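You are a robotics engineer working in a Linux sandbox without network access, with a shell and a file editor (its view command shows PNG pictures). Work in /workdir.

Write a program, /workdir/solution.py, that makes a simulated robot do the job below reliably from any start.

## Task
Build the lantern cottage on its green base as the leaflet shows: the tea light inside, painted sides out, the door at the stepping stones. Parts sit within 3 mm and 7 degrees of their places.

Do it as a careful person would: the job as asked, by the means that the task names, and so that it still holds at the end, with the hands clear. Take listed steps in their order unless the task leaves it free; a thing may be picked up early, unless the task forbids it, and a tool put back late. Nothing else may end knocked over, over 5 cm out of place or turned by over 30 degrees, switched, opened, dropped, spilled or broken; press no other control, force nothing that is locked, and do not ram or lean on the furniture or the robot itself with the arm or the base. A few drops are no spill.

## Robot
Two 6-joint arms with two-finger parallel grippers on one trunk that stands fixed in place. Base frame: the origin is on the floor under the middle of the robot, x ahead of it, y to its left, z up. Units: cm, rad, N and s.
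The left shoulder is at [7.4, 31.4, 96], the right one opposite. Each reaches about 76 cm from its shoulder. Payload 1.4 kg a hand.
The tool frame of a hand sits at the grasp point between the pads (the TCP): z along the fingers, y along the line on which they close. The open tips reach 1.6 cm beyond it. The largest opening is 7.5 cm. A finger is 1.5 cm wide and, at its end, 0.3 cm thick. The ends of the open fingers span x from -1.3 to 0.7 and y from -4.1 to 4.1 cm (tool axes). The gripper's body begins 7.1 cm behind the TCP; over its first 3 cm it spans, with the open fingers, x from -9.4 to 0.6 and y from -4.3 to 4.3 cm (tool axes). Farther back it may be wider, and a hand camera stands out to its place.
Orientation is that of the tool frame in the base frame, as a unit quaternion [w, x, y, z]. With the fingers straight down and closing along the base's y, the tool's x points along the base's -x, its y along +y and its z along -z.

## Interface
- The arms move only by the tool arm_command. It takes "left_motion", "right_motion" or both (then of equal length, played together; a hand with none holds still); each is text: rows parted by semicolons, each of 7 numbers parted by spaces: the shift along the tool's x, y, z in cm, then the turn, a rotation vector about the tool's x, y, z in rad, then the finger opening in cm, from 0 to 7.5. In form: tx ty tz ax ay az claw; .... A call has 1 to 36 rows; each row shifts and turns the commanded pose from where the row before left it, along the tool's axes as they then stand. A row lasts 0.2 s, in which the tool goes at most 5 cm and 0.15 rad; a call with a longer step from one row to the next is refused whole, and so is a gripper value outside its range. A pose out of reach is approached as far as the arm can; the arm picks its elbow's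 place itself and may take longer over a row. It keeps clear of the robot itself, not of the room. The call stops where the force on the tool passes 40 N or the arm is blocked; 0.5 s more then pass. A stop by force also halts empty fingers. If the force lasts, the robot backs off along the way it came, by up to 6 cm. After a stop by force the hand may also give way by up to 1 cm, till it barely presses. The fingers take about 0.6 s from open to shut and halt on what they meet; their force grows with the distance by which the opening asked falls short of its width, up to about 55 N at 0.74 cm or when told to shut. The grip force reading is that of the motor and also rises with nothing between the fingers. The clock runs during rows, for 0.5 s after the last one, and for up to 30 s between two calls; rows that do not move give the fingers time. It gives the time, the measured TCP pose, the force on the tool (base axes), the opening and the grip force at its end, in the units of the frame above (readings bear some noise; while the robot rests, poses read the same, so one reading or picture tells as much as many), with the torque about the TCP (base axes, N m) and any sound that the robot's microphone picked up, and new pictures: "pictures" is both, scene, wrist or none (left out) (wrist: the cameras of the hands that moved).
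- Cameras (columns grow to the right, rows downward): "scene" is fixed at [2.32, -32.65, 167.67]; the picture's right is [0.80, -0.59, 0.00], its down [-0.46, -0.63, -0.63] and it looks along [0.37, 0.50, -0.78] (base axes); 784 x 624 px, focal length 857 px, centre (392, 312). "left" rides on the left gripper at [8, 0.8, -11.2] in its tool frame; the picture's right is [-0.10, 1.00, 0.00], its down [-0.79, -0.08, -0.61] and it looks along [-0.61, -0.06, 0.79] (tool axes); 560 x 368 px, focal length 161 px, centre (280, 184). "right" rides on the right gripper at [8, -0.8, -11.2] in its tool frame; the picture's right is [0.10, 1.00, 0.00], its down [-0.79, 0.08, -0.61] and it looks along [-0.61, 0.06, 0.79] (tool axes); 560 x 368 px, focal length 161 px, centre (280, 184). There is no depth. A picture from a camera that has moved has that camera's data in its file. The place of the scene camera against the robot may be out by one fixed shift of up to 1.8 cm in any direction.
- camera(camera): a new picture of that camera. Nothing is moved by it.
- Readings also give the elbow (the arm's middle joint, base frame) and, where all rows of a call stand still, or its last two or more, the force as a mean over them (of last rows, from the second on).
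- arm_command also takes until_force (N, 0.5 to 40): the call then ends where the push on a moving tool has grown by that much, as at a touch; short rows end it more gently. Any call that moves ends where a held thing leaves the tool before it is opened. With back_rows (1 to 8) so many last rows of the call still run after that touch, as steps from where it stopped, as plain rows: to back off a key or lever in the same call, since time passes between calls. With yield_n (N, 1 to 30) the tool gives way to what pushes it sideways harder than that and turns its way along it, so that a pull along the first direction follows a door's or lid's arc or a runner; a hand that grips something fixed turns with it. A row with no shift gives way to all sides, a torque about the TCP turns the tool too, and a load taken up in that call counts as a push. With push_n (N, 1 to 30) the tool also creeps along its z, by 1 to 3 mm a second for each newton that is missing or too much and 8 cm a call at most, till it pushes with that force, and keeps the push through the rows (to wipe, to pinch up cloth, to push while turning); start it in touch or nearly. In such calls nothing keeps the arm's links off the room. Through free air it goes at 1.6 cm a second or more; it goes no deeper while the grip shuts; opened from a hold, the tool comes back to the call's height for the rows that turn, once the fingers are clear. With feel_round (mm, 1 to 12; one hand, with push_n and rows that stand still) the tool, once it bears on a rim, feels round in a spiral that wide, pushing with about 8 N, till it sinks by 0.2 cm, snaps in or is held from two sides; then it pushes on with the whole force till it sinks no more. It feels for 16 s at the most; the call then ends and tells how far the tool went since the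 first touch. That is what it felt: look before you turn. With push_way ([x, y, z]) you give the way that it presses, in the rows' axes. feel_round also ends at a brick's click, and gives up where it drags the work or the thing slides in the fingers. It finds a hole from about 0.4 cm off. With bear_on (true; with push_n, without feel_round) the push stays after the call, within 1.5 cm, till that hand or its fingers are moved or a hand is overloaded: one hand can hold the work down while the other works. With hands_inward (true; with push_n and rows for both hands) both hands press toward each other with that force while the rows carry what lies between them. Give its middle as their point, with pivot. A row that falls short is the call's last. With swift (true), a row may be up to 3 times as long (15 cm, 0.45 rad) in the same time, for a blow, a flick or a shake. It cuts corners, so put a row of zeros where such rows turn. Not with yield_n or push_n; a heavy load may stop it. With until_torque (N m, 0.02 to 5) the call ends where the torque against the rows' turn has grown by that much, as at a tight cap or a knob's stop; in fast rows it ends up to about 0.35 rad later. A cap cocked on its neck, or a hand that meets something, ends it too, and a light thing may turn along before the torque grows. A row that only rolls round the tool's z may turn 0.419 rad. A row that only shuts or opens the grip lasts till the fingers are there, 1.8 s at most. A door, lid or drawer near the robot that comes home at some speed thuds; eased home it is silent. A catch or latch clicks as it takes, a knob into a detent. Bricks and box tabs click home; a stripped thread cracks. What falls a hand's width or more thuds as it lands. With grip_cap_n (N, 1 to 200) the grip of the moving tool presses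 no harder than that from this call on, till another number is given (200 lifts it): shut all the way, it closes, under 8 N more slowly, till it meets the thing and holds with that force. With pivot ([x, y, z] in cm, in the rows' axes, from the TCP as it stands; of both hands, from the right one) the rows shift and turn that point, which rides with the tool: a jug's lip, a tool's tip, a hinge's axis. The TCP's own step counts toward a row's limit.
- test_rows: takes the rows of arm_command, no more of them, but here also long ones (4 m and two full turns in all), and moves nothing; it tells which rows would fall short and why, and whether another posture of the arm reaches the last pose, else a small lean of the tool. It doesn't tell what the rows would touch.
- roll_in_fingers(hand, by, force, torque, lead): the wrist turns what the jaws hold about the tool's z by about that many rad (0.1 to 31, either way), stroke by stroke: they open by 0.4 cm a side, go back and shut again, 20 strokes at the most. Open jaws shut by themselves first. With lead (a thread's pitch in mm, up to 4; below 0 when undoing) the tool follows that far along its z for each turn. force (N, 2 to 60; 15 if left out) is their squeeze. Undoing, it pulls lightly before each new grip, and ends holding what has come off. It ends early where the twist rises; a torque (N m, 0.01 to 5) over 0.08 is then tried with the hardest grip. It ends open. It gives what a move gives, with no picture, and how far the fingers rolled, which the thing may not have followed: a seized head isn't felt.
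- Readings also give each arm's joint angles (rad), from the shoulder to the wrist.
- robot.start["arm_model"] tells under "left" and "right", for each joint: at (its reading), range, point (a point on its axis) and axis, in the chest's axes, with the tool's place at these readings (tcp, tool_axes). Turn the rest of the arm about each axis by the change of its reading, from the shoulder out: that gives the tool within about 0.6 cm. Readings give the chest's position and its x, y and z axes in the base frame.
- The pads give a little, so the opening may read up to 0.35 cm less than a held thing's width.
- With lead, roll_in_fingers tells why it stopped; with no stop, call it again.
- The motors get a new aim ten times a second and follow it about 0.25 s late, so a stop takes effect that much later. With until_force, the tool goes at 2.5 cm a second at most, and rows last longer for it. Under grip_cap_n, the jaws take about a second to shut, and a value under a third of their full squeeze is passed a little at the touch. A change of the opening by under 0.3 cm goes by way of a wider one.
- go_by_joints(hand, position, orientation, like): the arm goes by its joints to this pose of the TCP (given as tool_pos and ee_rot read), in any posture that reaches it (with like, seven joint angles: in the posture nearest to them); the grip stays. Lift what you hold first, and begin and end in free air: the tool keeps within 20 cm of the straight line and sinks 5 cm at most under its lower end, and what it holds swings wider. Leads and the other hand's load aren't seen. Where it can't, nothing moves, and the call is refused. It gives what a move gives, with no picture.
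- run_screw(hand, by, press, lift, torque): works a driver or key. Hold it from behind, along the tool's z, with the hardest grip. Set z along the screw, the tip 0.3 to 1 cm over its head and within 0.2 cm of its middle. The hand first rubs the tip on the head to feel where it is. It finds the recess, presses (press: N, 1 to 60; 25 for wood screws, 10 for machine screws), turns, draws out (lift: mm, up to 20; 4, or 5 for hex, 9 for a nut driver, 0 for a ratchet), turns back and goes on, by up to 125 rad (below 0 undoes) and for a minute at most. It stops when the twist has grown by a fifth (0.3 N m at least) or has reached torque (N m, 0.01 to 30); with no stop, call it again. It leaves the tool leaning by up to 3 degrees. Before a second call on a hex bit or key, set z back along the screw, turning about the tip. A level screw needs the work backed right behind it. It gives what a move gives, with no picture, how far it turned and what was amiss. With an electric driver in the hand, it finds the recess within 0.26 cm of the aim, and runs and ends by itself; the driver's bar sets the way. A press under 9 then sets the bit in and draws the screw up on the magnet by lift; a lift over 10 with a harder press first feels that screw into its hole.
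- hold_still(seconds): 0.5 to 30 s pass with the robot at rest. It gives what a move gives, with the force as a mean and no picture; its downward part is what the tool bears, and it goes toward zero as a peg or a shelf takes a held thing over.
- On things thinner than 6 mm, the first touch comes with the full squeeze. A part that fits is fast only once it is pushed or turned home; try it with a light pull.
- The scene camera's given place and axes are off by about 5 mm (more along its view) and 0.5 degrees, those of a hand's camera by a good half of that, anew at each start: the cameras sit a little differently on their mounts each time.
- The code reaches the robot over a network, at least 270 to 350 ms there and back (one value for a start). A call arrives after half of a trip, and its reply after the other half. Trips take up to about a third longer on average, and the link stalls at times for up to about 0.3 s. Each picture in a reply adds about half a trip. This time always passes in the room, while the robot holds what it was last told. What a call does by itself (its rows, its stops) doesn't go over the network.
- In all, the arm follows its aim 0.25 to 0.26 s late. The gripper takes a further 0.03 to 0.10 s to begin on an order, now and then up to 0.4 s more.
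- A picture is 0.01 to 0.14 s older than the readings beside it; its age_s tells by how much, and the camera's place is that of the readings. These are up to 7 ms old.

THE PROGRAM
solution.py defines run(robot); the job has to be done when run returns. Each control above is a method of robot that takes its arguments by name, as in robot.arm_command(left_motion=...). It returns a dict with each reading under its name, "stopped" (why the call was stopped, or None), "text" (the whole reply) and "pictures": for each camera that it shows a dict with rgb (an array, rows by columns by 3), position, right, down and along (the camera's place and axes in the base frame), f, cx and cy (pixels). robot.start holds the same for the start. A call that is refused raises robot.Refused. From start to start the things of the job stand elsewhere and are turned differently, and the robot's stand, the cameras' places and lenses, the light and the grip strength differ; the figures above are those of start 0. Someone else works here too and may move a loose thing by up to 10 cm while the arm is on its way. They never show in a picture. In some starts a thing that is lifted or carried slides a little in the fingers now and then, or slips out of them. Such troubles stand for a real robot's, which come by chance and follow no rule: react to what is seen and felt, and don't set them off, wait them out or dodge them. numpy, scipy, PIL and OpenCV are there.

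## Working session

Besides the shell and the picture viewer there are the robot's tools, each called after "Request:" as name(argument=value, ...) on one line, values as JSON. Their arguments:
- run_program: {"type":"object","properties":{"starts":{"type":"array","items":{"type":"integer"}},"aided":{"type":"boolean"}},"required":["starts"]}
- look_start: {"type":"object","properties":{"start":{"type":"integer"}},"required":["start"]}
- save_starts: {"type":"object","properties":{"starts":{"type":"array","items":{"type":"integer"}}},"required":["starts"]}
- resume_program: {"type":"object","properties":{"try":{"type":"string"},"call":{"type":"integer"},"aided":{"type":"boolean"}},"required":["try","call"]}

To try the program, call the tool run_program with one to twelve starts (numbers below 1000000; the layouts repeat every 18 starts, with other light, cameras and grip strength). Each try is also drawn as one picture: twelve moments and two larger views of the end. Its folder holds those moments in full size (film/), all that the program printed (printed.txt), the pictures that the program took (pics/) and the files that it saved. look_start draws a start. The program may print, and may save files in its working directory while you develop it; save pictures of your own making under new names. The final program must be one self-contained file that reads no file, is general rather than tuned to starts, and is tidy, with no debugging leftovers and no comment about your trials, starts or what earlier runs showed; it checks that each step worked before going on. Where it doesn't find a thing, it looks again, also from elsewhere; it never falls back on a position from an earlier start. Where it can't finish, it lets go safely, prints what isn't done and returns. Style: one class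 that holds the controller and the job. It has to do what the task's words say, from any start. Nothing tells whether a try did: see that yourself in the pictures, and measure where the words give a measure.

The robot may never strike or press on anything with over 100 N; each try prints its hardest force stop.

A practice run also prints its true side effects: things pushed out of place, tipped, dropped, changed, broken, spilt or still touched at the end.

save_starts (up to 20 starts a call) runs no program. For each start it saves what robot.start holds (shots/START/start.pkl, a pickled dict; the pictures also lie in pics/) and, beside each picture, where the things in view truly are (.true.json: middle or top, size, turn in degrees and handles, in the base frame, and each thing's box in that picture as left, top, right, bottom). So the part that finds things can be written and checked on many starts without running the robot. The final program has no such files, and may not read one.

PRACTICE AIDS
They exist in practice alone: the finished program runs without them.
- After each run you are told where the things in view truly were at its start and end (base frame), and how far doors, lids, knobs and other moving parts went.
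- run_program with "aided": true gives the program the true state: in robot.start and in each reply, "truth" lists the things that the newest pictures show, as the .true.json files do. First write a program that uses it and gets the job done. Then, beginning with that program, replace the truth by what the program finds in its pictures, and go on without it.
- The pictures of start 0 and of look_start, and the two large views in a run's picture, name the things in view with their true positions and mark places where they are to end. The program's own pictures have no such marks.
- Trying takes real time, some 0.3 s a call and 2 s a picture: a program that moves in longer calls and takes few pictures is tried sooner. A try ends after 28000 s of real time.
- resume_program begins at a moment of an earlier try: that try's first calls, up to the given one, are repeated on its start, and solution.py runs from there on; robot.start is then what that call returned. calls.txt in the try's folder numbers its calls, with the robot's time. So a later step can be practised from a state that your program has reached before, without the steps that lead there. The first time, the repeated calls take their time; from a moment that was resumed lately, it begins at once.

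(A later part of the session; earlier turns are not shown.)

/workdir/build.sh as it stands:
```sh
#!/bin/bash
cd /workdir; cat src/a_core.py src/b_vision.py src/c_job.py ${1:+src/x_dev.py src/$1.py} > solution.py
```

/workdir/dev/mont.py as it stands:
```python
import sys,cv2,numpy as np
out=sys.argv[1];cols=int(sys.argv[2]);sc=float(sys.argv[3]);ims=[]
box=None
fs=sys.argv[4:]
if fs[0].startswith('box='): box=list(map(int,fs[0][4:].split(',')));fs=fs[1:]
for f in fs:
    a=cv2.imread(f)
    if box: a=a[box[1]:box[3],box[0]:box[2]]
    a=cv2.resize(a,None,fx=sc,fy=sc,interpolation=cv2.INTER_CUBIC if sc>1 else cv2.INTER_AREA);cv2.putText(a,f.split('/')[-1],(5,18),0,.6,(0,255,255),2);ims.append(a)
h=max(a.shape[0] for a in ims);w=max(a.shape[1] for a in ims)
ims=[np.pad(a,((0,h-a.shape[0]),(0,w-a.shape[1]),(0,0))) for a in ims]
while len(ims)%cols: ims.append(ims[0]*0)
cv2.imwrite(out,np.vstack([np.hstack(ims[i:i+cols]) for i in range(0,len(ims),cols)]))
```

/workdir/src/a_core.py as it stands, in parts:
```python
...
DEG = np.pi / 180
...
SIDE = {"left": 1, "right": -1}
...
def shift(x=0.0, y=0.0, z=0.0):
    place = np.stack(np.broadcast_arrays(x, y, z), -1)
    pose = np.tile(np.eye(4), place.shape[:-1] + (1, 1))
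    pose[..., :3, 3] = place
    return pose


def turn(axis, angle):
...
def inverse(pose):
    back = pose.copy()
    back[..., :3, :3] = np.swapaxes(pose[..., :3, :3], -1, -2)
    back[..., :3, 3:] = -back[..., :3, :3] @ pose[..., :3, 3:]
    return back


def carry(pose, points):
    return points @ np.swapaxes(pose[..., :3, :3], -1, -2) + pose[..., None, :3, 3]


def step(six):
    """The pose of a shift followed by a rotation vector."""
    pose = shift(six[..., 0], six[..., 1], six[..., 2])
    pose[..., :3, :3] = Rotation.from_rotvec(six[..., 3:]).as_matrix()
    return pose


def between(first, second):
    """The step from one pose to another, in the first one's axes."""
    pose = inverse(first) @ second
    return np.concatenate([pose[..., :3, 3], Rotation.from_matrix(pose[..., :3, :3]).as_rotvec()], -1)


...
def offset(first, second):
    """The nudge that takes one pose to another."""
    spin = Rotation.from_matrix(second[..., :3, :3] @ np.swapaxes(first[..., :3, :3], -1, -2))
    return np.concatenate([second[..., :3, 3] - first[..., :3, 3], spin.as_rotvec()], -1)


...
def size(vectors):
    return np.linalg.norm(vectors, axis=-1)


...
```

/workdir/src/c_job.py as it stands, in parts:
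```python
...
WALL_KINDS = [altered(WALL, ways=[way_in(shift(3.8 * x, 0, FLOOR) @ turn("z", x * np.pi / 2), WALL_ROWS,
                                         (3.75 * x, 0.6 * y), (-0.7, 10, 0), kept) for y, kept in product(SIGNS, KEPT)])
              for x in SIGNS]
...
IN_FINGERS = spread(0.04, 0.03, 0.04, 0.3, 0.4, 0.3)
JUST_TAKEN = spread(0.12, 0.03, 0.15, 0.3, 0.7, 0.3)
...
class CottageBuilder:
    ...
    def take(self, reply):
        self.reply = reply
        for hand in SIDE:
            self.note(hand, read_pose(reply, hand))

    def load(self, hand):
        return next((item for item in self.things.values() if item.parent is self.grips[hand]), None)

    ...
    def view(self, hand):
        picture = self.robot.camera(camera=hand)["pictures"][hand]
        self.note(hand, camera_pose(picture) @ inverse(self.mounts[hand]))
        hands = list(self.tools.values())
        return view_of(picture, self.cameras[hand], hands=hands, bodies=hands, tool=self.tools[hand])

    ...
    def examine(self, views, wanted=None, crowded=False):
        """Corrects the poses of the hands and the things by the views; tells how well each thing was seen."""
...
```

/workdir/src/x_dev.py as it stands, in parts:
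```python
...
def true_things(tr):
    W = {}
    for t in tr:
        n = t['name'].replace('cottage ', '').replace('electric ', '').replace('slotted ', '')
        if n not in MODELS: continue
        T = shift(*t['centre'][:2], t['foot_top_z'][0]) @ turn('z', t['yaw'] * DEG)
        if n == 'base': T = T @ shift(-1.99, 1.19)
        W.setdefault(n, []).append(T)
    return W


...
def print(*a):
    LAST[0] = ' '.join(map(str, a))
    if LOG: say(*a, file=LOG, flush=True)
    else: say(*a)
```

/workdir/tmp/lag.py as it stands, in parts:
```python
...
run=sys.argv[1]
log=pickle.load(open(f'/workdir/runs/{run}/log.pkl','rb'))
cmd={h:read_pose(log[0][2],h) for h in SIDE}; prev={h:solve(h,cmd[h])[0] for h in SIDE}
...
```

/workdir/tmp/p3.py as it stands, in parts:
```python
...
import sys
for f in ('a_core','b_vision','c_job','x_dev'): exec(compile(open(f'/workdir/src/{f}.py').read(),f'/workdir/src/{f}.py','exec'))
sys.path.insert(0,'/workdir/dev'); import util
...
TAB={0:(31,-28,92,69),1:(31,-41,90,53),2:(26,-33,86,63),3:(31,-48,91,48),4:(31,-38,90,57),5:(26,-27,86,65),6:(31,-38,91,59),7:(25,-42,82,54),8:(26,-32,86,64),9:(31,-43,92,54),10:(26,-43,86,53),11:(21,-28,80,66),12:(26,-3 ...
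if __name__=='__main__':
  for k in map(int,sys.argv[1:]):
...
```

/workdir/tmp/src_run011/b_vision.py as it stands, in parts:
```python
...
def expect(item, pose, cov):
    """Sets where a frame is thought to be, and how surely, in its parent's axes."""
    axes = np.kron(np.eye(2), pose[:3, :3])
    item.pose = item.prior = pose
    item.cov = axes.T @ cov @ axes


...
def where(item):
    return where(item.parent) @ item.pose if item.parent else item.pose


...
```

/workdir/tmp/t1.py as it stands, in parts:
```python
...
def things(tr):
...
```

```bash
cd /workdir && sed -n 250,363p src/b_vision.py; sed -n '/^COLOURS/,/^def hand_model/p' src/a_core.py
```

```text
                normal += weighted @ slopes
                pull += weighted @ errors
            for item, change in zip(free, step(-np.linalg.solve(normal, pull).reshape(-1, 6))):
                item.pose = item.pose @ change
    sums = {name: np.zeros(2) for name in names}
    for view, marks in marked:
        for number in np.unique(marks.body):
            rows = marks.body == number
            sums[view.bodies[number].name] += marks.weight[rows] @ marks.sure[rows], marks.hit[rows] @ marks.sure[rows]
    return {name: Record(length=length, share=hit / (length + 1e-9)) for name, (length, hit) in sums.items()}


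# ---------------------------------------------------------------- searching by colour

def lattice(xs, ys):
    return np.stack(np.meshgrid(xs, ys), -1).reshape(-1, 2)


def likeness(view):
    """How well each pixel suits each paint; one on the table must also be like those around it."""
    if view.likeness is None:
        tones = tone(cv2.GaussianBlur(view.image, (0, 0), 0.6))
        view.likeness = np.stack([np.exp(-mismatch(tones, paint) / 4) for paint in PAINT.values()], -1).astype(np.float32)
        table = view.likeness[..., PAINT["table"]]
        around = cv2.GaussianBlur(np.dstack([tones, np.ones_like(table)]) * (table[..., None]**3 + 1e-6), (0, 0), 12)
        table *= np.exp(-(((tones - around[..., :3] / around[..., 3:]) / (0.09, 0.13, 0.4))**2).sum(-1))
    return view.likeness


def table_top(view):
    """Points of the table's plane where the picture has the table's colour."""
    mask = (likeness(view)[..., PAINT["table"]] > 0.5) & (tone(view.image)[..., :2] > (0.02, 0.13)).all(-1)
    mask = cv2.erode(mask.astype(np.uint8), np.ones((5, 5)))
    _, labels, stats, _ = cv2.connectedComponentsWithStats(mask)
    pixels = np.argwhere((mask > 0) & (stats[labels, cv2.CC_STAT_AREA] > 800))[::5, ::-1]
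    points = on_table(view, pixels)
    return points[size(points - where(view.camera)[:2, 3]) < 75]


def scorer(view, members):
    """A function that tells how much better the picture is explained with painted points at given places.

    It also takes points around those, which the other bodies should explain.
    """
    rest = altered(view, bodies=[body for body in view.bodies if not any(body is member for member in members)])
    width, height = view.limits
    grid = lattice(np.arange(0.5, width, 2), np.arange(0.5, height, 2))
    depth, _, paint, _ = cast(rest, grid)
    depth[inside(view.table, on_table(view, grid)) < 0] = -np.inf
    depth, paint = (found.reshape(height // 2, -1).repeat(2, 0).repeat(2, 1) for found in (depth, paint))
    likes = likeness(view)
    plain = np.maximum(np.take_along_axis(likes, paint[..., None], -1), likes[..., [PAINT["table"]]])
    gains = np.concatenate([likes - plain, plain - 1], -1)
    to_camera = inverse(where(view.camera))

    def gain(points, paints):
        seen = carry(to_camera, points)
        pixels = project(view, seen) + 0.5
        within = np.clip(pixels, 0, view.limits - 1)
        u, v = np.moveaxis(within.astype(int), -1, 0)
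        return gains[v, u, paints] * ((pixels == within).all(-1) & (size(seen) < depth[v, u] + 1))

    def score(moves, points, paints, around):
        return gain(moves[:, None] + points, paints).sum(-1) * (1 + gain(moves[:, None] + around, -1).mean(-1))
    return score


def silhouette(view, members, middle, radius):
    """Points on the members as the camera sees them, their paints, and points just around them."""
    pose = shift(*where(view.camera)[:3, 3])
    reach = size(middle - pose[:3, 3])
    pose[:3, :3] = Rotation.align_vectors(middle - pose[:3, 3], (0, 0, 1))[0].as_matrix()
    lens = altered(view, camera=frame("lens", pose), bodies=members, focal=14 * reach / radius, centre=np.full(2, 15.5))
    pixels = lattice(range(32), range(32))
    depth, _, paint, owner = cast(lens, pixels)
    own = owner >= 0
    near = cv2.dilate(own.astype(np.uint8).reshape(32, 32), np.ones((5, 5))).ravel() > 0
    points = carry(pose, rays(lens, pixels) * np.where(own, depth, np.minimum(depth, reach))[:, None])
    return points[own], paint[own], points[(near | ~own.any()) & ~own]


def search(views, item, attitudes, places):
    """The likeliest poses of a thing with its riders, among rows of attitudes and places on the table."""
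    members = [body for body in views[0].bodies if rides_on(body, item)]
    scores = [scorer(view, members) for view in views]
    item.pose = np.eye(4)
    cloud = np.concatenate([carry(where(member), member.shape.outline) for member in members])
    middle = (cloud.min(0) + cloud.max(0)) / 2
    radius = size(cloud - middle).max()
    attitudes = attitudes.copy()
    attitudes[..., :2, 3] -= carry(attitudes, middle[None])[..., 0, :2]
    spots, promise = np.pad(places, ((0, 0), (0, 1))), np.zeros(len(places))
    around = np.array([(x, y, TABLE) for x, y in ring(1.2 * radius + 1)])
    for member, score in product(members, scores):
        shape = member.shape
        core = carry(attitudes.reshape(-1, 4, 4) @ where(member), 0.75 * shape.outline + 0.25 * shape.middle)
        core = np.random.default_rng(0).choice(core.reshape(-1, 3), 32)
        promise += np.maximum(score(spots, core, shape.solids[0].paints[-2], around),
                              0.6 * score(spots, core, PAINT["white"], around))
    moves = np.pad(lattice(range(-4, 5), range(-4, 5)), ((0, 0), (0, 1))) * max(radius / 11, 0.3)
    large, found = radius > 4, []
    for _ in range(3 if large else 12):
        spot = spots[promise.argmax()]
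        promise[size(spots - spot) < 0.5 * radius + 1.5] = -np.inf
        for row in attitudes:
            totals = []
            for attitude in row:
                item.pose = shift(*spot) @ attitude
                centre = carry(item.pose, middle[None])[0]
                totals.append(sum(score(moves, *silhouette(view, members, centre, radius)) for view, score in zip(views, scores)))
            best = np.max(totals, 1)
            peaks = [i for i in np.argsort(-best) if not large or best[i] >= max(best[i - 1], best[(i + 1) % len(best)])]
            found += [(best[i], shift(*(spot + moves[totals[i].argmax()])) @ row[i]) for i in peaks[:3]]
    return [pose for _, pose in sorted(found, key=lambda entry: -entry[0])[:5 if large else 9]]
COLOURS = {
    "table": (100, 88, 128), "green": (92, 138, 94), "groove": (45, 75, 48), "bush": (42, 100, 70),
    "white": (185, 183, 182), "roof": (140, 68, 62), "ridge": (110, 55, 52), "pink": (160, 95, 118),
    "yellow": (150, 118, 45), "blue": (75, 105, 140), "wood": (125, 90, 55), "slot": (45, 32, 22),
    "grey": (120, 120, 140), "hole": (35, 33, 42), "flame": (190, 125, 45), "door": (115, 38, 30),
    "sill": (75, 42, 28), "dark": (38, 38, 40), "paper": (160, 155, 150), "any": (110, 110, 110),
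}
PAINT = {name: i for i, name in enumerate(COLOURS)}
HULL_WAYS = np.array([way for way in product((-1.0, 0.0, 1.0), repeat=3) if 0 < np.abs(way).sum() < 3])
HULL_WAYS /= size(HULL_WAYS)[:, None]


def loft(rings, paint, caps=None, cuts=(), drawn=True):
    """A convex solid through rings of points, less the solids in cuts."""
    rings = np.array(rings, float)
    count, n = rings.shape[:2]
    points = rings.reshape(-1, 3)
    middle = points.mean(0)
    faces = [[i * n + j, i * n + (j + 1) % n, (i + 1) * n + (j + 1) % n, (i + 1) * n + j]
             for i in range(count - 1) for j in range(n)]
    paints = [paint] * len(faces) + list(caps or (paint, paint))
    faces += [list(range(n)), list(range((count - 1) * n, count * n))]
    normals, meeting = [], {}
    for index, face in enumerate(faces):
        corners = points[face]
        normal = np.cross(corners, np.roll(corners, -1, 0)).sum(0)
        normals.append(normal / size(normal) * np.sign(normal @ (corners.mean(0) - middle)))
        for ends in zip(face, face[1:] + face[:1]):
            meeting.setdefault(tuple(sorted(ends)), []).append(index)
    normals = np.array(normals)
    return Record(points=points, normals=normals, cuts=list(cuts), drawn=drawn,
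                  levels=np.array([(points[face] @ normal).max() for face, normal in zip(faces, normals)]),
                  paints=np.array([PAINT[name] for name in paints]),
                  edges=points[np.array(list(meeting))], flanks=normals[np.array(list(meeting.values()))],
                  middle=middle, radius=size(points - middle).max())


def upright(outline, low, high, paint, **more):
    return loft([[(x, y, z) for x, y in outline] for z in (low, high)], paint, **more)


def facing(outline, front, back, paint, **more):
    return loft([[(x, y, z) for x, z in outline] for y in (front, back)], paint, **more)


def box(width, height, x=0.0, y=0.0):
    return [(x + i * width / 2, y + j * height / 2) for i, j in ((-1, -1), (1, -1), (1, 1), (-1, 1))]


def ring(radius, x=0.0, y=0.0, n=24):
    return [(x + radius * np.cos(a), y + radius * np.sin(a)) for a in np.arange(n) * 2 * np.pi / n]


def rounded(width, height, radius, x=0.0, y=0.0, n=5):
    return [(cx + radius * np.cos(a), cy + radius * np.sin(a))
            for k, (cx, cy) in enumerate(box(width - 2 * radius, height - 2 * radius, x, y))
            for a in (k + 2 + np.linspace(0, 1, n)) * np.pi / 2]


def egg(radius, half_height, x, y, z, paint, n):
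    return loft([[(u, v, z - half_height * np.cos(a)) for u, v in ring(radius * np.sin(a), x, y, n)]
                 for a in np.linspace(0.25, np.pi - 0.25, 7)], paint)


def model(*solids):
    drawn = [part for solid in solids if solid.drawn for part in [solid] + solid.cuts]
    flanks = np.concatenate([part.flanks for part in drawn])
    points = np.concatenate([solid.points for solid in solids])
    middle = (points.min(0) + points.max(0)) / 2
    rims = np.concatenate([solid.edges for solid in solids if solid.radius > 1.7] + [solids[0].edges])
    outline = (rims[:, :1] + np.linspace(0, 1, 9)[:, None] * (rims[:, 1:] - rims[:, :1])).reshape(-1, 3)
    outline = np.concatenate([points, outline])
    return Record(solids=solids, edges=np.concatenate([part.edges for part in drawn]), flanks=flanks,
                  smooth=(flanks[:, 0] * flanks[:, 1]).sum(1) > 0.8, points=points,
                  middle=middle, radius=size(points - middle).max(),
                  hulls=np.array([(solid.points @ HULL_WAYS.T).max(0) for solid in solids]),
                  outline=outline[np.unique(np.round(outline / 1.1), axis=0, return_index=True)[1]])


# The base's origin is under the middle of the house, with the stepping stones toward its -y.
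# A panel's origin is the middle of its foot, with the painted side toward its -y.
LAWN, FLOOR = 1.95, 1.17
GABLE_OUTLINE = [(-4.4, 0), (4.4, 0), (4.4, 6.17), (0, 10.57), (-4.4, 6.17)]


def panel(outline, paint, windows, marks):
    cuts = [facing(window, -0.59, 0.59, "white") for window in windows]
    return model(facing(outline, -0.59, 0.59, "white", caps=(paint, "white"), cuts=cuts),
                 *[facing(mark, -0.61, -0.57, colour, drawn=colour == "door") for mark, colour in marks])


MODELS = {
    "base": model(
        upright(rounded(17.6, 15.6, 1.97, 1.99, -1.19), 0, LAWN, "green",
                cuts=[upright(box(8.91, 10.12), FLOOR, LAWN, "groove")]),
        upright(box(6.28, 7.46), FLOOR - 0.01, LAWN, "groove", caps=("groove", "green"),
                cuts=[upright(ring(1.99), FLOOR, LAWN, "groove")]),
        egg(1.47, 1.47, 8.2, -5.99, 2.85, "bush", 16),
        *[upright(rounded(2.12, 0.98, 0.45, x, y, 3), LAWN, LAWN + 0.06, "white")
          for x, y in ((0.02, -5.88), (0.32, -7.09), (-0.18, -8.3))]),
    "wall": panel(box(7.5, 6.08, 0, 3.04), "pink", [box(1.58, 2.02, x, 3.75) for x in (-1.7, 1.7)],
                  [(box(2.2, 0.3, x, 2.49), "sill") for x in (-1.7, 1.7)]),
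    "window gable": panel(GABLE_OUTLINE, "blue", [box(2.4, 2.4, 0, 3.96)], [(box(3, 0.3, 0, 2.51), "sill")]),
    "door gable": panel(GABLE_OUTLINE, "yellow", [ring(0.78, 0, 6.95, 12)],
                        [(box(2.1, 0.3, 0, 5.9), "sill"),
                         ([(-1.19, 0.9), (1.19, 0.9)] + ring(1.19, 0, 3.54, 12)[:7], "door")]),
    "stand": model(upright(rounded(11, 11, 0.49, n=4), 0, 1.52, "wood",
                           cuts=[upright(box(9.2, 1.45, 0, y), 0.7, 1.52, "slot") for y in (-3.5, 3.5)])),
    "roof": model(
        *[facing([(s * 5.4, 0.63), (s * 5.4, 1.52), (s * 0.67, 6.22), (0, 6.22), (0, 6)], -5.8, 5.8, "roof")
          for s in (-1, 1)],
        upright(box(1.34, 11.6), 6.22, 7.79, "ridge"),
        upright(box(1.17, 1.17, 0, 3.59), 7.79, 8.89, "white"),
        *[facing([(s * 5.37, 0), (s * 5.37, 0.62), (0, 6), (0, 5.34)], end * 5.17, end * 5.8, "white")
          for s in (-1, 1) for end in (-1, 1)]),
    "chimney": model(upright(box(2.33, 2.33), 0, 2.78, "grey", cuts=[upright(box(1.32, 1.32), 0, 2.78, "hole")])),
    "tea light": model(upright(ring(1.9), 0, 1.97, "white"), egg(0.4, 0.85, 0, 0, 2.64, "flame", 10)),
    "leaflet": model(loft([[(x, y, z) for y, z in ((-9.69, 0.43), (-9.44, 0.33), (5.6, 26.36), (5.35, 26.46))]
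                           for x in (-21, 21)], "paper")),
}

# A finger's cross-sections: height along the tool, back edge, inner face, outer face.
FINGER = np.array([(1.45, -0.55, 0.0, 0.3), (-0.55, -2.3, 0.04, 0.58),
                   (-2.5, -4.05, 0.16, 1.29), (-5.0, -7.0, 0.33, 2.35)])


def hand_model(opening):
```

```bash
cd /workdir && for s in 2 3 4 6 7; do echo "== $s"; grep -n "^  look\|SLID\|UNSEATED\|PLACED\|sunk False\|caught False\|Setback" runs/013_start$s/dev.txt | awk '/  look/{n=$3; next} {print "L" n, $0}' | sed 's/[0-9]*: *//' | cut -c1-110 | grep -v "door gable is not" | head -16; done
```

```text
== 2
L23 PLACED window gable False  [0.48 0.02 -0.04 0.39 -2.62 -0.14]
L24 PLACED window gable True  [0.00 0.00 0.00 0.00 0.00 0.00]
L25 Setback: the window gable is not where it was.
== 3
L23 sunk False
L34 SLID [0.19 0.00 0.22 0.00 1.93 0.00]
L60 sunk False
L61 SLID [0.00 0.00 -0.22 0.00 -0.06 0.00]
L66 sunk False
L72 sunk False
L95 SLID [0.41 0.00 0.31 0.00 -6.81 0.00]
L114 SLID [0.30 0.00 0.18 0.00 -0.55 0.00]
L118 PLACED roof False  [-0.17 -0.27 0.33 0.75 1.08 0.61]
L130 sunk False
L138 PLACED roof False  [-0.11 -0.09 0.23 1.20 0.88 0.55]
L150 sunk False
== 4
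L31 sunk False
L82 SLID [0.15 0.00 0.45 0.00 -3.19 0.00]
L114 PLACED roof False  [0.04 0.61 -0.18 -1.37 0.19 -0.61]
L121 PLACED roof True  [0.00 0.00 0.00 0.00 0.00 0.00]
L122 Setback: the roof is not where it was.
== 6
L29 SLID [-0.59 0.00 0.23 0.00 -2.06 0.00]
L39 caught False looks 4
L47 caught False looks 1
L55 caught False looks 1
L56 SLID [0.41 0.00 -0.88 0.00 3.24 0.00]
L57 SLID [0.63 0.00 0.69 0.00 2.74 0.00]
L87 SLID [0.18 0.00 -0.05 0.00 -1.88 0.00]
L111 sunk False
L111 SLID [-0.08 0.00 0.42 0.00 0.84 0.00]
L117 sunk False
L123 sunk False
L124 Setback: the roof slipped out of the fingers.
== 7
L36 caught False looks 4
L36 SLID [-0.50 0.00 -0.13 0.00 8.29 0.00]
L38 SLID [0.81 0.00 0.35 0.00 -3.02 0.00]
L43 caught False looks 2
L44 SLID [-0.47 0.00 -0.15 0.00 -1.85 0.00]
```

```bash
cd /workdir && python tmp/v.py 013_start3 108 160 gervt | cut -c1-150 | grep -v "^ *[0-9]* c[0-9]* *$" | head -90
```

```text
 108 c246 g[-.12 .04 .17 0.2 -0.2 -0.2] e[-.11 -.07 -.04 0.0] r[.07 -.12 .64 -0.2 -0.1 -0.0] roof 376 .89
 109 c248 g[-.13 .03 .17 0.1 -0.2 -0.2] e[-.17 -.01 .01 -0.1] r[.13 -.04 .08 0.1 -0.1 -0.3] roof 375 .87
RESULT roof table
  T (50.6 35 78.5 -92 0 74 82.9)
PICK roof left c251
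   fresh [0.03 0.00 -0.00 0.00 0.09 0.00]
 114 c260 g[.08 .01 -.14 -0.1 0.2 -0.1] e[.03 -.09 .21 -0.6] roof 594 .85
   width 1.36
PLACE roof left way 0 c260
   find base (13,) {} merit 4 at [54.31 -3.13 74.2 ] moved [0.22 0.16 0.20 -0.35 -0.73 1.36]
   SLID [0.30 0.00 0.18 0.00 -0.55 0.00]
 115 c262 g[.38 .01 .03 -0.2 -0.4 -0.3] e[.21 -.20 -.19 -0.6] r[.16 -1.4 3.0 -0.9 -0.3 0.5] roof 570 .80
 116 c264 g[.38 .01 .04 -0.3 -0.3 -0.3] e[.16 -.17 -.21 -0.6] r[-.02 -.30 1.5 -0.6 -0.3 0.3] DG 140 .59, roof 582 .78
 117 c266 g[.37 .01 .05 -0.3 -0.3 -0.3] e[.14 -.13 -.24 -0.6] r[.10 -.13 .98 -0.2 -0.3 -0.3] roof 585 .83
 118 c268 g[.37 .01 .05 -0.3 -0.3 -0.3] e[.18 -.10 -.28 -0.2] r[.02 .12 .26 0.5 -0.0 0.8] roof 584 .83
   sunk True
  T (54.3 -3.7 84.4 -167 1 79.8 89.0)
   PLACED roof False  [-0.17 -0.27 0.33 0.75 1.08 0.61]
 119 c271 DG 30 .58
RESULT roof NOT SEATED
  T (54.1 -3.4 84.3 -166 0 79.8 88.8)
PICK roof left c271
   fresh [-0.03 0.00 0.03 0.00 -0.01 0.00]
 123 c280 g[.23 .01 .13 -0.1 0.3 -0.1] e[.15 -.14 -.26 -0.6] W2 32 .62, roof 561 .82
   width 1.34
PLACE roof left way 0 c280
   find base (13,) {} merit 22 at [54.47 -3.52 74.19] moved [0.16 -0.15 0.19 -1.38 -0.81 0.48]
 124 c282 g[.24 .01 .11 -0.1 0.3 -0.1] e[.38 -.14 -.61 -0.7] r[.29 -.64 3.3 -0.8 -0.6 -0.1] W1 17 .48, roof 537 .81
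 125 c284 g[.24 .01 .11 -0.2 0.3 -0.2] e[.25 -.12 -.23 -0.8] r[.11 -.12 1.2 -1.1 -0.9 0.0] DG 117 .62, roof 559 .81
 126 c286 g[.23 .01 .13 -0.2 0.3 -0.1] e[.15 -.07 -.29 -0.5] r[.06 -.00 .39 0.1 -0.4 1.0] roof 573 .83
 127 c288 g[.23 .01 .13 -0.2 0.3 -0.2] e[.17 -.03 -.21 -0.6] r[.11 -.06 .84 -0.3 -0.1 -1.0] roof 572 .84
 128 c290 g[.23 .01 .13 -0.2 0.3 -0.2] e[.04 -.09 -.23 -0.5] r[.04 -.06 .72 0.0 0.0 0.5] roof 565 .84
 129 c292 g[.24 .01 .12 -0.2 0.3 -0.2] e[.08 -.12 -.19 -0.5] r[.10 .05 1.3 0.1 -0.1 -0.3] DG 100 .63, roof 569 .79
 130 c294 g[.23 .01 .13 -0.2 0.4 -0.2] e[.09 -.03 -.18 -0.2] r[.05 .25 .77 0.8 0.1 0.3] roof 566 .83
   sunk False
  T (54.2 -3.7 84.9 -167 1 80.3 89.5)
   find base (13,) {} merit 38 at [54.49 -3.53 74.17] moved [0.10 -0.14 0.17 -1.33 -0.85 -0.10]
 131 c296 g[.24 .01 .11 -0.2 0.3 -0.3] e[.24 -.20 -.47 -0.1] r[.05 .08 4.2 0.8 0.4 -0.6] roof 522 .80
RESULT roof held
  T (54.4 -3.8 88.3 -167 1 83.7 92.9)
PLACE roof left way 0 c296
 132 c298 g[.24 .01 .11 -0.2 0.3 -0.3] e[.25 -.18 -.40 -0.3] r[-.12 -.05 4.2 -0.1 0.5 0.3] roof 529 .80
 133 c300 g[.24 .01 .11 -0.3 0.3 -0.3] e[.14 -.08 -.40 -0.5] r[-.10 .08 1.9 -0.0 -0.0 0.4] DG 216 .61, roof 528 .81
 134 c302 g[.23 .01 .13 -0.2 0.3 -0.2] e[.14 -.11 -.30 -0.6] r[.18 -.11 .82 -0.3 -0.3 -0.2] roof 573 .83
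 135 c304 g[.24 .01 .12 -0.3 0.4 -0.3] e[.12 -.01 -.31 -0.4] r[-.09 .05 1.4 0.1 0.3 -0.0] DG 146 .62, roof 564 .78
 136 c306 g[.23 .01 .13 -0.3 0.4 -0.3] e[.08 -.07 -.20 -0.5] r[.14 .01 .77 -0.0 -0.1 -0.2] roof 571 .83
 137 c308 g[.23 .01 .12 -0.2 0.3 -0.3] e[.07 -.06 -.22 -0.5] r[.14 .01 1.1 0.1 -0.2 -0.2] DG 97 .62, roof 570 .80
 138 c310 g[.23 .01 .13 -0.3 0.4 -0.3] e[.17 -.02 -.25 -0.2] r[.00 .02 .24 0.3 0.2 0.8] roof 571 .83
   sunk True
  T (54.2 -3.6 84.4 -167 1 79.8 89.0)
   PLACED roof False  [-0.11 -0.09 0.23 1.20 0.88 0.55]
RESULT roof NOT SEATED
  T (54.1 -3.5 84.3 -167 0 79.8 88.8)
PICK roof left c313
   fresh [-0.05 0.00 -0.00 0.00 -0.07 0.00]
 143 c322 g[.20 .00 -.03 0.2 0.3 -0.8] e[.22 -.18 -.27 -0.6] roof 554 .84
   width 1.34
PLACE roof left way 0 c322
   find base (13,) {} merit 28 at [54.46 -3.53 74.16] moved [0.13 -0.15 0.16 -1.25 -0.77 0.20]
 144 c324 g[.21 .01 -.04 0.1 0.3 -0.9] e[.39 -.15 -.53 -0.9] r[.28 -.68 3.2 -1.4 -0.7 0.4] roof 528 .83
 145 c326 g[.20 .01 -.03 0.1 0.4 -0.8] e[.16 -.08 -.27 -0.7] r[.25 -.15 1.2 -0.9 -0.9 0.6] DG 115 .62, roof 549 .83
 146 c328 g[.20 .00 -.03 0.1 0.3 -0.8] e[.15 -.14 -.24 -0.5] r[-.01 -.04 .35 -0.1 0.0 0.4] roof 566 .82
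 147 c330 g[.20 .01 -.02 0.1 0.4 -0.8] e[.16 -.11 -.30 -0.6] r[.07 -.12 .61 -0.4 -0.2 -0.2] roof 558 .84
 148 c332 g[.20 .01 -.03 0.1 0.4 -0.8] e[.14 .01 -.32 -0.3] r[.03 .19 1.3 0.3 -0.2 -0.5] DG 156 .62, roof 560 .79
 149 c334 g[.19 .00 -.03 0.1 0.3 -0.8] e[.07 -.05 -.23 -0.5] r[.12 -.01 .80 -0.0 -0.2 -0.4] roof 566 .83
 150 c336 g[.19 .01 -.03 0.1 0.3 -0.8] e[.13 -.11 -.19 -0.2] r[.03 .23 .74 0.7 0.2 0.1] roof 558 .82
   sunk False
  T (54.3 -3.7 84.9 -167 1 80.3 89.5)
 151 c338 g[.20 .01 -.05 0.1 0.3 -0.9] e[.18 -.25 -.47 -0.4] r[.18 -.01 4.1 0.4 0.1 -0.6] roof 513 .81
RESULT roof held
  T (54.3 -3.7 88.1 -167 1 83.4 92.8)
PLACE roof left way 0 c338
 152 c340 g[.21 .01 -.04 -0.0 0.3 -0.8] e[.25 -.18 -.42 -0.5] r[.10 -.02 4.2 0.1 0.3 0.0] roof 517 .80
 153 c342 g[.20 .01 -.04 0.0 0.3 -0.8] e[.11 -.06 -.38 -0.6] r[.03 -.15 1.9 -0.7 -0.1 0.4] W2 13 .54, roof 547 .81
 154 c344 g[.20 .00 -.04 0.0 0.3 -0.7] e[.09 -.10 -.28 -0.5] r[.12 .16 1.0 0.1 -0.1 -0.2] DG 100 .64, roof 563 .81
 155 c346 g[.20 .00 -.04 0.0 0.3 -0.7] e[.10 -.10 -.28 -0.4] r[.03 .19 .91 0.4 0.1 -0.2] roof 564 .83
 156 c348 g[.20 .00 -.05 0.0 0.3 -0.7] e[.11 -.12 -.29 -0.6] r[.20 -.08 .94 -0.2 -0.3 -0.2] roof 546 .82
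 157 c350 g[.21 .01 -.04 -0.0 0.4 -0.8] e[.15 -.07 -.33 -0.3] r[-.23 .06 1.6 0.1 0.5 0.4] DG 178 .61, roof 546 .79
 158 c352 g[.20 .00 -.03 -0.1 0.3 -0.7] e[.20 -.08 -.26 -0.2] r[-.04 .00 .24 0.3 0.4 0.3] roof 564 .82
   sunk True
  T (54.3 -3.6 84.4 -168 1 79.8 89.0)
RESULT roof seated
  T (54.2 -3.4 84.3 -167 0 79.8 88.8)
PICK chimney right c355
 160 c358 leaflet 38 .49, DG 22 .56
```

```bash
cd /workdir && R=runs/013_start3; python dev/mont.py tmp/m.png 2 0.6 $R/look115.jpg $R/look117.jpg $R/look118.jpg $R/look119.jpg runs/013_start4/look114.jpg runs/013_start2/look023.jpg
```

```text
(no output)
```

View /workdir/tmp/m.png

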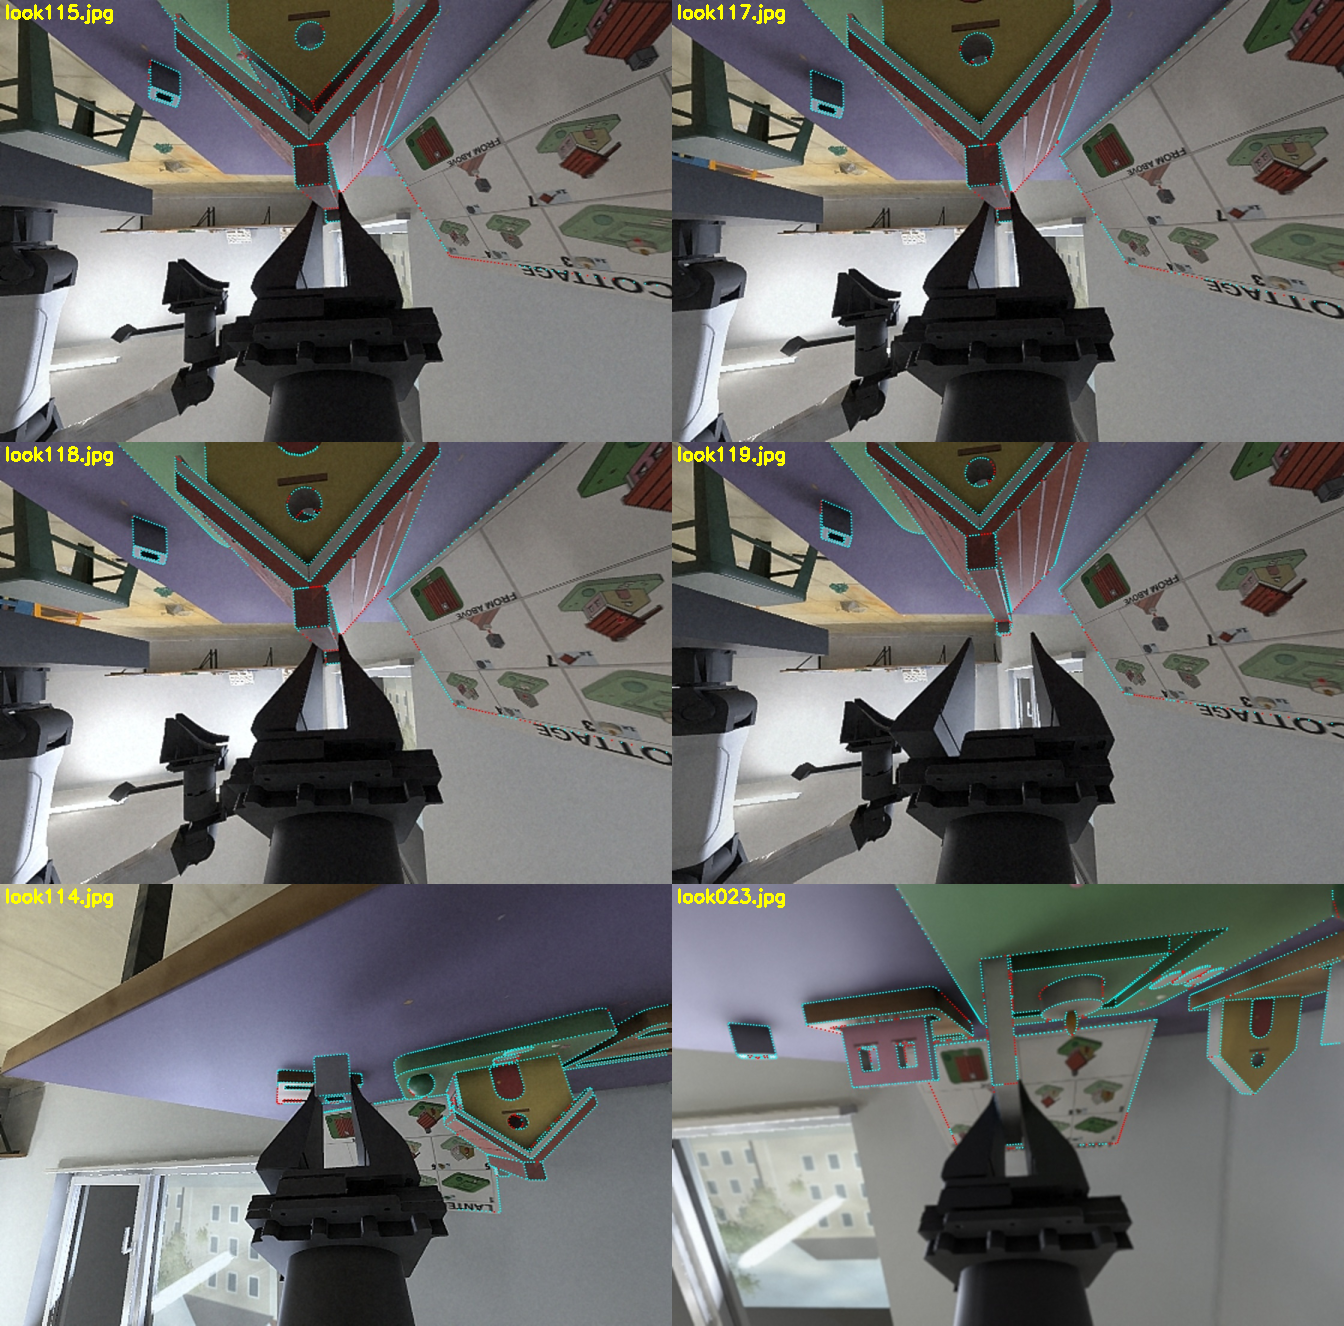

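```bash
cd /workdir && cp -r src tmp/src_run013 && cat > tmp/rp.py <<'E'
"""replay perception over a logged run: rp.py [-s SRC] [-x 'python stmt'] RUN..."""
import sys,pickle,types,re,os,time
import numpy as np
args=sys.argv[1:]; src='/workdir/src'; extra=''; verbose=False
while args[0][0]=='-':
    if args[0]=='-s': src=args[1]; args=args[2:]
    elif args[0]=='-x': extra=args[1]; args=args[2:]
    elif args[0]=='-v': verbose=True; args=args[1:]
S=types.ModuleType('solution'); sys.modules['solution']=S
exec(compile(''.join(open(f'{src}/{f}.py').read() for f in ('a_core','b_vision','c_job'))+'\n'+extra,'sol','exec'),S.__dict__)
globals().update({k:v for k,v in vars(S).items() if not k.startswith('__')})
np.set_printoptions(precision=2,suppress=True,linewidth=200)
UN=np.array([1,1,1,1/DEG,1/DEG,1/DEG])
def truth_of(tr,item):
    key=item.name.split()[-1] if 'wall' in item.name or 'stand' in item.name else item.name
    c=[t for t in tr or [] if key in t['name'] and 'foot_top_z' in t]
    return min(c,key=lambda t:size(np.array(t['centre'])-where(item)[:3,3])) if c else None
class Fake:
    def camera(s,camera): return s.next
class B(S.CottageBuilder):
    def check_grip(s,part,views):
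        g=part.parent; old=g.prior; fresh=g.cov[0,0]>IN_FINGERS[0,0]*2; super().check_grip(part,views); d=between(old,g.prior)
        if size(d)>1e-6 and not fresh: s.ev.append('SLID %s'%(d*UN)[[0,2,4]])
    def find(s,item,views,*a,**k):
        old=where(item); best=super().find(item,views,*a,**k)
        s.ev.append('find %s %s'%(item.name,'none' if not best else (offset(old,where(item))*UN)[[0,1,2,5]])); return best
    def follow(s,item,views):
        was=item.placed; ok=super().follow(item,views)
        if was!=item.placed: s.ev.append('PLACED %s %s %s %s'%(item.name,item.placed,'lost'*item.lost,between(item.kind.ways[0].seat,item.pose)*UN))
        return ok
def replay(run):
    log=pickle.load(open(f'/workdir/runs/{run}/log.pkl','rb')); snaps,_=pickle.load(open(f'/workdir/runs/{run}/snaps.pkl','rb'))
    robot=Fake(); robot.start=log[0][2]; b=B(robot); rows=[]; out=[]
    st=snaps[0][2][0]; b.table=st['table']
    for h in SIDE:
        b.errors[h]=list(st['errors'][h]); c=st['cameras'][h]; b.cameras[h].pose=c.pose; b.cameras[h].prior=c.prior
    def adopt(it,o,st):
        it.parent=None if not o.parent else b.grips[o.parent.name.split()[0]] if 'grip' in o.parent.name else b.things[o.parent.name]
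        for k in ('pose','prior','cov','lost','known','placed'): setattr(it,k,getattr(o,k))
    for n,it in b.things.items(): adopt(it,st['things'][n],st)
    prev=None; base_truth=None
    for n,ci,(st,v,wanted,crowded) in snaps:
        hand=v.tool.name
        for name,it in b.things.items():
            o=st['things'][name]; og=bool(o.parent) and 'grip' in o.parent.name; ig=bool(it.parent) and 'grip' in it.parent.name
            if 'wall' in name and 'stand' not in name: it.kind=WALL_KINDS[int(o.kind.ways[0].seat[0,3]>0)]
            if og and not ig:
                g=between(b.tools[hand].pose,where(it)@inverse(o.pose)); adopt(it,o,st)
                ok=size(g[3:])<4*DEG and size(g[:3])<0.8
                expect(it.parent,step(g*(1,0,1,0,1,0)) if ok else o.parent.prior,JUST_TAKEN)
            elif ig and not og:
                w=where(it); adopt(it,o,st)
        reply=next(r for nm,kw,r in log[ci::-1] if nm!='camera'); b.take(reply); robot.next=log[ci][2]; b.ev=[]
        seen=b.examine([b.view(hand)],wanted and b.things[wanted.name],crowded)
        tr=log[ci][2].get('truth'); ld=b.load(hand); base=b.things['base']; base_truth=truth_of(tr,base) or base_truth; txt=''
        if ld and base_truth and truth_of(tr,ld):
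            T=truth_of(tr,ld); Bt=shift(*base_truth['centre'][:2],74)@turn('z',base_truth['yaw']*DEG)@shift(-1.99,1.19)
            P=carry(where(ld),ld.shape.points)
            c1=carry(where(ld),ld.shape.middle[None]); c2=(P.min(0)+P.max(0))[None]/2
            ct=carry(inverse(Bt),np.array([T['centre']]))[0]; e1,e2=(carry(inverse(where(base)),c)[0]-ct for c in (c1,c2))
            if size(ct[:2])<8: rows.append((run,n,ld.name,crowded,e1,e2,where(ld)[2,2])); txt='e %s'%e1
            else: txt='far %s'%(e1)
        if b.ev or verbose: out.append(f'{run} L{n} {ld.name if ld else ""} {txt} '+'; '.join(b.ev))
    return rows,out
if __name__=='__main__':
    from multiprocessing import Pool
    with Pool(2) as p: res=p.map(replay,args,1)
    rows=sum((r for r,_ in res),[])
    open('/workdir/tmp/rp_events.txt','w').write('\n'.join(sum((o for _,o in res),[]))+'\n')
    pickle.dump(rows,open('/workdir/tmp/rp_rows.pkl','wb'))
    for key in ('tea','window','wall','door','roof','chimney',''):
        e=np.array([r[4] for r in rows if key in r[2]])
        if len(e): print('%-8s n %3d mean %s rms %s p90 %.2f max %.2f'%(key,len(e),e.mean(0),np.sqrt((e**2).mean(0)),np.percentile(size(e),90),size(e).max()))
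    ev=open('/workdir/tmp/rp_events.txt').read(); print({k:ev.count(k) for k in ('SLID','find','False','True')})
E
time OMP_NUM_THREADS=1 OPENBLAS_NUM_THREADS=1 python tmp/rp.py 013_start{0,1,2,3,4,5,6,7}; python - <<'E'
import pickle,numpy as np
rows=pickle.load(open('/workdir/tmp/rp_rows.pkl','rb'))
for k in (4,5):
    e=np.array([r[k] for r in rows if r[6]<0.99 and 'gable' in r[2]]); print(len(e),np.median(np.abs(e),0),np.median(e,0))
E
```

```text
tea      n  46 mean [ 0.02  0.02 -0.22] rms [0.13 0.13 0.22] p90 0.36 max 0.42
window   n 104 mean [-0.01 -0.05  0.14] rms [0.41 0.1  0.52] p90 1.10 max 1.15
wall     n 126 mean [ 0.01  0.02 -0.03] rms [0.06 0.2  0.17] p90 0.47 max 0.70
door     n  35 mean [0.03 0.   0.  ] rms [0.09 0.06 0.12] p90 0.24 max 0.45
roof     n  84 mean [ 0.09 -0.1   0.02] rms [0.11 0.22 0.1 ] p90 0.37 max 0.67
chimney  n  36 mean [ 0.11  0.09 -0.11] rms [0.16 0.24 0.15] p90 0.57 max 0.61
         n 431 mean [ 0.03 -0.01 -0.  ] rms [0.22 0.17 0.29] p90 0.70 max 1.15
{'SLID': 22, 'find': 33, 'False': 4, 'True': 2}
118 [0.11394178 0.05445293 0.10374717] [-0.00949756 -0.01432517 -0.03856024]
118 [0.23584207 0.23004452 0.22350395] [-0.10699385  0.15406141 -0.16940794]
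real	3m5.757s
user	5m39.508s
sys	0m2.283s
```

```bash
cd /workdir && cut -c5-170 tmp/rp_events.txt | grep -v "start7 L\(7\|8\|9\|1[0-9][0-9]\)" | head -50; cat > tmp/rr.py <<'E'
import pickle,numpy as np,itertools
np.set_printoptions(precision=2,suppress=True)
rows=pickle.load(open('/workdir/tmp/rp_rows.pkl','rb'))
for k,g in itertools.groupby(rows,lambda r:(r[0][4:],r[2])):
    g=list(g); e=np.array([r[4] for r in g])+(0,0,0.21*(k[1]=='tea light')); s=np.linalg.norm(e,axis=1)
    if np.median(s)>0.25 or s.max()>0.5: print(k,g[0][1],g[-1][1],'med',np.median(e,0),'max',e[s.argmax()],g[s.argmax()][1])
E
python tmp/rr.py
```

```text
start0 L10   find roof none
start0 L36   find window gable's stand none
start0 L43 window gable e [-0.06  0.01 -0.04] find base [-0.08  0.32  0.61  0.07]; SLID [ 0.42  0.1  -1.  ]
start0 L79 door gable e [ 0.14 -0.09  0.12] find base [-0.4  -0.44 -0.27 -2.06]
start0 L93   find roof [-0.98  1.33  0.41  1.38]
start1 L38 window gable e [-0.73  0.08 -0.5 ] SLID [0.14 1.08 0.87]
start1 L58   find chimney none
start1 L104   find base [-0.4   0.98  0.22  1.53]
start1 L119 door gable e [ 0.06 -0.02 -0.06] SLID [ 0.09  0.28 -1.89]
start1 L135   find base [-0.13 -0.01 -0.08 -0.58]
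start1 L140 chimney e [ 0.05 -0.02 -0.12] find base [ 0.63 -0.19 -0.13 -2.07]
start2 L24   PLACED window gable False  [ 0.47  0.02 -0.04  0.42 -2.58 -0.22]
start2 L25   PLACED window gable True  [0. 0. 0. 0. 0. 0.]
start3 L35 second wall e [-0.07 -0.09  0.01] SLID [0.2  0.21 1.86]
start3 L62 first wall e [-0.03  0.2  -0.08] SLID [ 0.03 -0.46  1.07]
start3 L63 first wall e [ 0.01  0.3  -0.17] SLID [-0.01  0.17 -0.34]
start3 L68 first wall e [ 0.07  0.04 -0.06] SLID [ 0.01 -0.36 -0.72]
start3 L73 first wall e [ 0.06  0.44 -0.33] SLID [-0.01  0.51 -0.06]
start3 L96 door gable e [-0.13 -0.   -0.01] SLID [ 0.42  0.3  -6.86]
start3 L115 roof e [ 0.19 -0.21  0.06] find base [0.26 0.11 0.19 1.54]; SLID [ 0.3   0.18 -0.56]
start3 L119   PLACED roof False  [-0.17 -0.26  0.33  0.75  1.08  0.6 ]
start3 L124 roof e [ 0.12 -0.63  0.19] find base [ 0.16 -0.15  0.19  0.47]
start3 L131 roof e [ 0.25 -0.52  0.13] find base [ 0.1  -0.14  0.17 -0.13]
start3 L139   PLACED roof False  [-0.12 -0.09  0.24  1.18  0.88  0.58]
start3 L144 roof e [ 0.12 -0.53  0.19] find base [ 0.13 -0.16  0.17  0.22]
start3 L164 chimney e [ 0.22 -0.26  0.03] find base [-1.03 -1.1   1.58 -1.57]
start4 L83 door gable e [-0.06 -0.01 -0.11] SLID [ 0.15  0.43 -3.23]
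start4 L115 chimney e [ 0.21  0.49 -0.28] PLACED roof False  [ 0.06  0.66 -0.23 -1.18  0.17 -0.56]
start4 L122   PLACED roof True  [0. 0. 0. 0. 0. 0.]
start5 L41 first wall e [ 0.05  0.19 -0.34] SLID [0.52 1.15 0.78]
start5 L51 door gable far [-0.09 -0.09  0.15] SLID [ 0.28  0.43 -5.85]
start5 L79 roof e [ 0.    0.07 -0.06] SLID [ 0.28  0.64 -0.97]
start5 L88 chimney e [ 0.26  0.18 -0.16] find base [-0.4  -0.85  0.6  -0.37]
start5 L93   find base [-0.   -0.07 -0.01 -0.06]
start6 L30 window gable e [ 0.45 -0.07  0.93] SLID [-0.59  0.23 -2.05]
start6 L57 window gable far [-0.07 -0.62  0.76] SLID [ 0.58 -0.88  2.49]
start6 L58 window gable far [-0.22 -0.55  0.9 ] SLID [-0.3   0.13  0.85]
start6 L88 second wall e [-0.06  0.22  0.02] SLID [ 0.18 -0.05 -1.88]
start6 L112 roof e [ 0.2   0.08 -0.12] SLID [-0.09  0.43  0.8 ]
start6 L125   find roof [  -1.31   -0.96    0.18 -165.16]
start7 L37 second wall e [ 0.1  -0.21  0.28] SLID [-0.46 -0.18  8.3 ]
start7 L39 second wall e [ 0.06  0.32 -0.33] SLID [ 0.81  0.35 -2.98]
start7 L45 second wall e [ 0.06 -0.07  0.05] SLID [-0.48 -0.15 -1.8 ]
('start1', 'window gable') 38 74 med [-0.68 -0.   -0.49] max [-0.78 -0.02 -0.56] 51
('start1', 'second wall') 80 93 med [-0.03 -0.22  0.19] max [-0.14 -0.35  0.25] 85
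('start3', 'first wall') 56 89 med [ 0.01  0.29 -0.17] max [ 0.09  0.56 -0.41] 61
('start3', 'roof') 115 158 med [ 0.12 -0.27  0.1 ] max [ 0.12 -0.63  0.19] 124
('start3', 'chimney') 164 168 med [ 0.17 -0.26 -0.07] max [ 0.26 -0.26 -0.07] 165
('start4', 'chimney') 115 120 med [ 0.27  0.46 -0.27] max [ 0.26  0.46 -0.3 ] 116
('start5', 'first wall') 41 45 med [ 0.05  0.22 -0.38] max [ 0.1   0.28 -0.38] 44
('start5', 'chimney') 88 92 med [ 0.14  0.18 -0.16] max [ 0.26  0.18 -0.16] 88
('start6', 'tea light') 19 23 med [ 0.27 -0.08 -0.06] max [ 0.31 -0.08 -0.07] 22
('start6', 'window gable') 30 71 med [ 0.54 -0.18  0.92] max [ 0.55 -0.1   1.  ] 31
('start6', 'chimney') 151 155 med [0.08 0.24 0.08] max [0.1  0.28 0.08] 151
```

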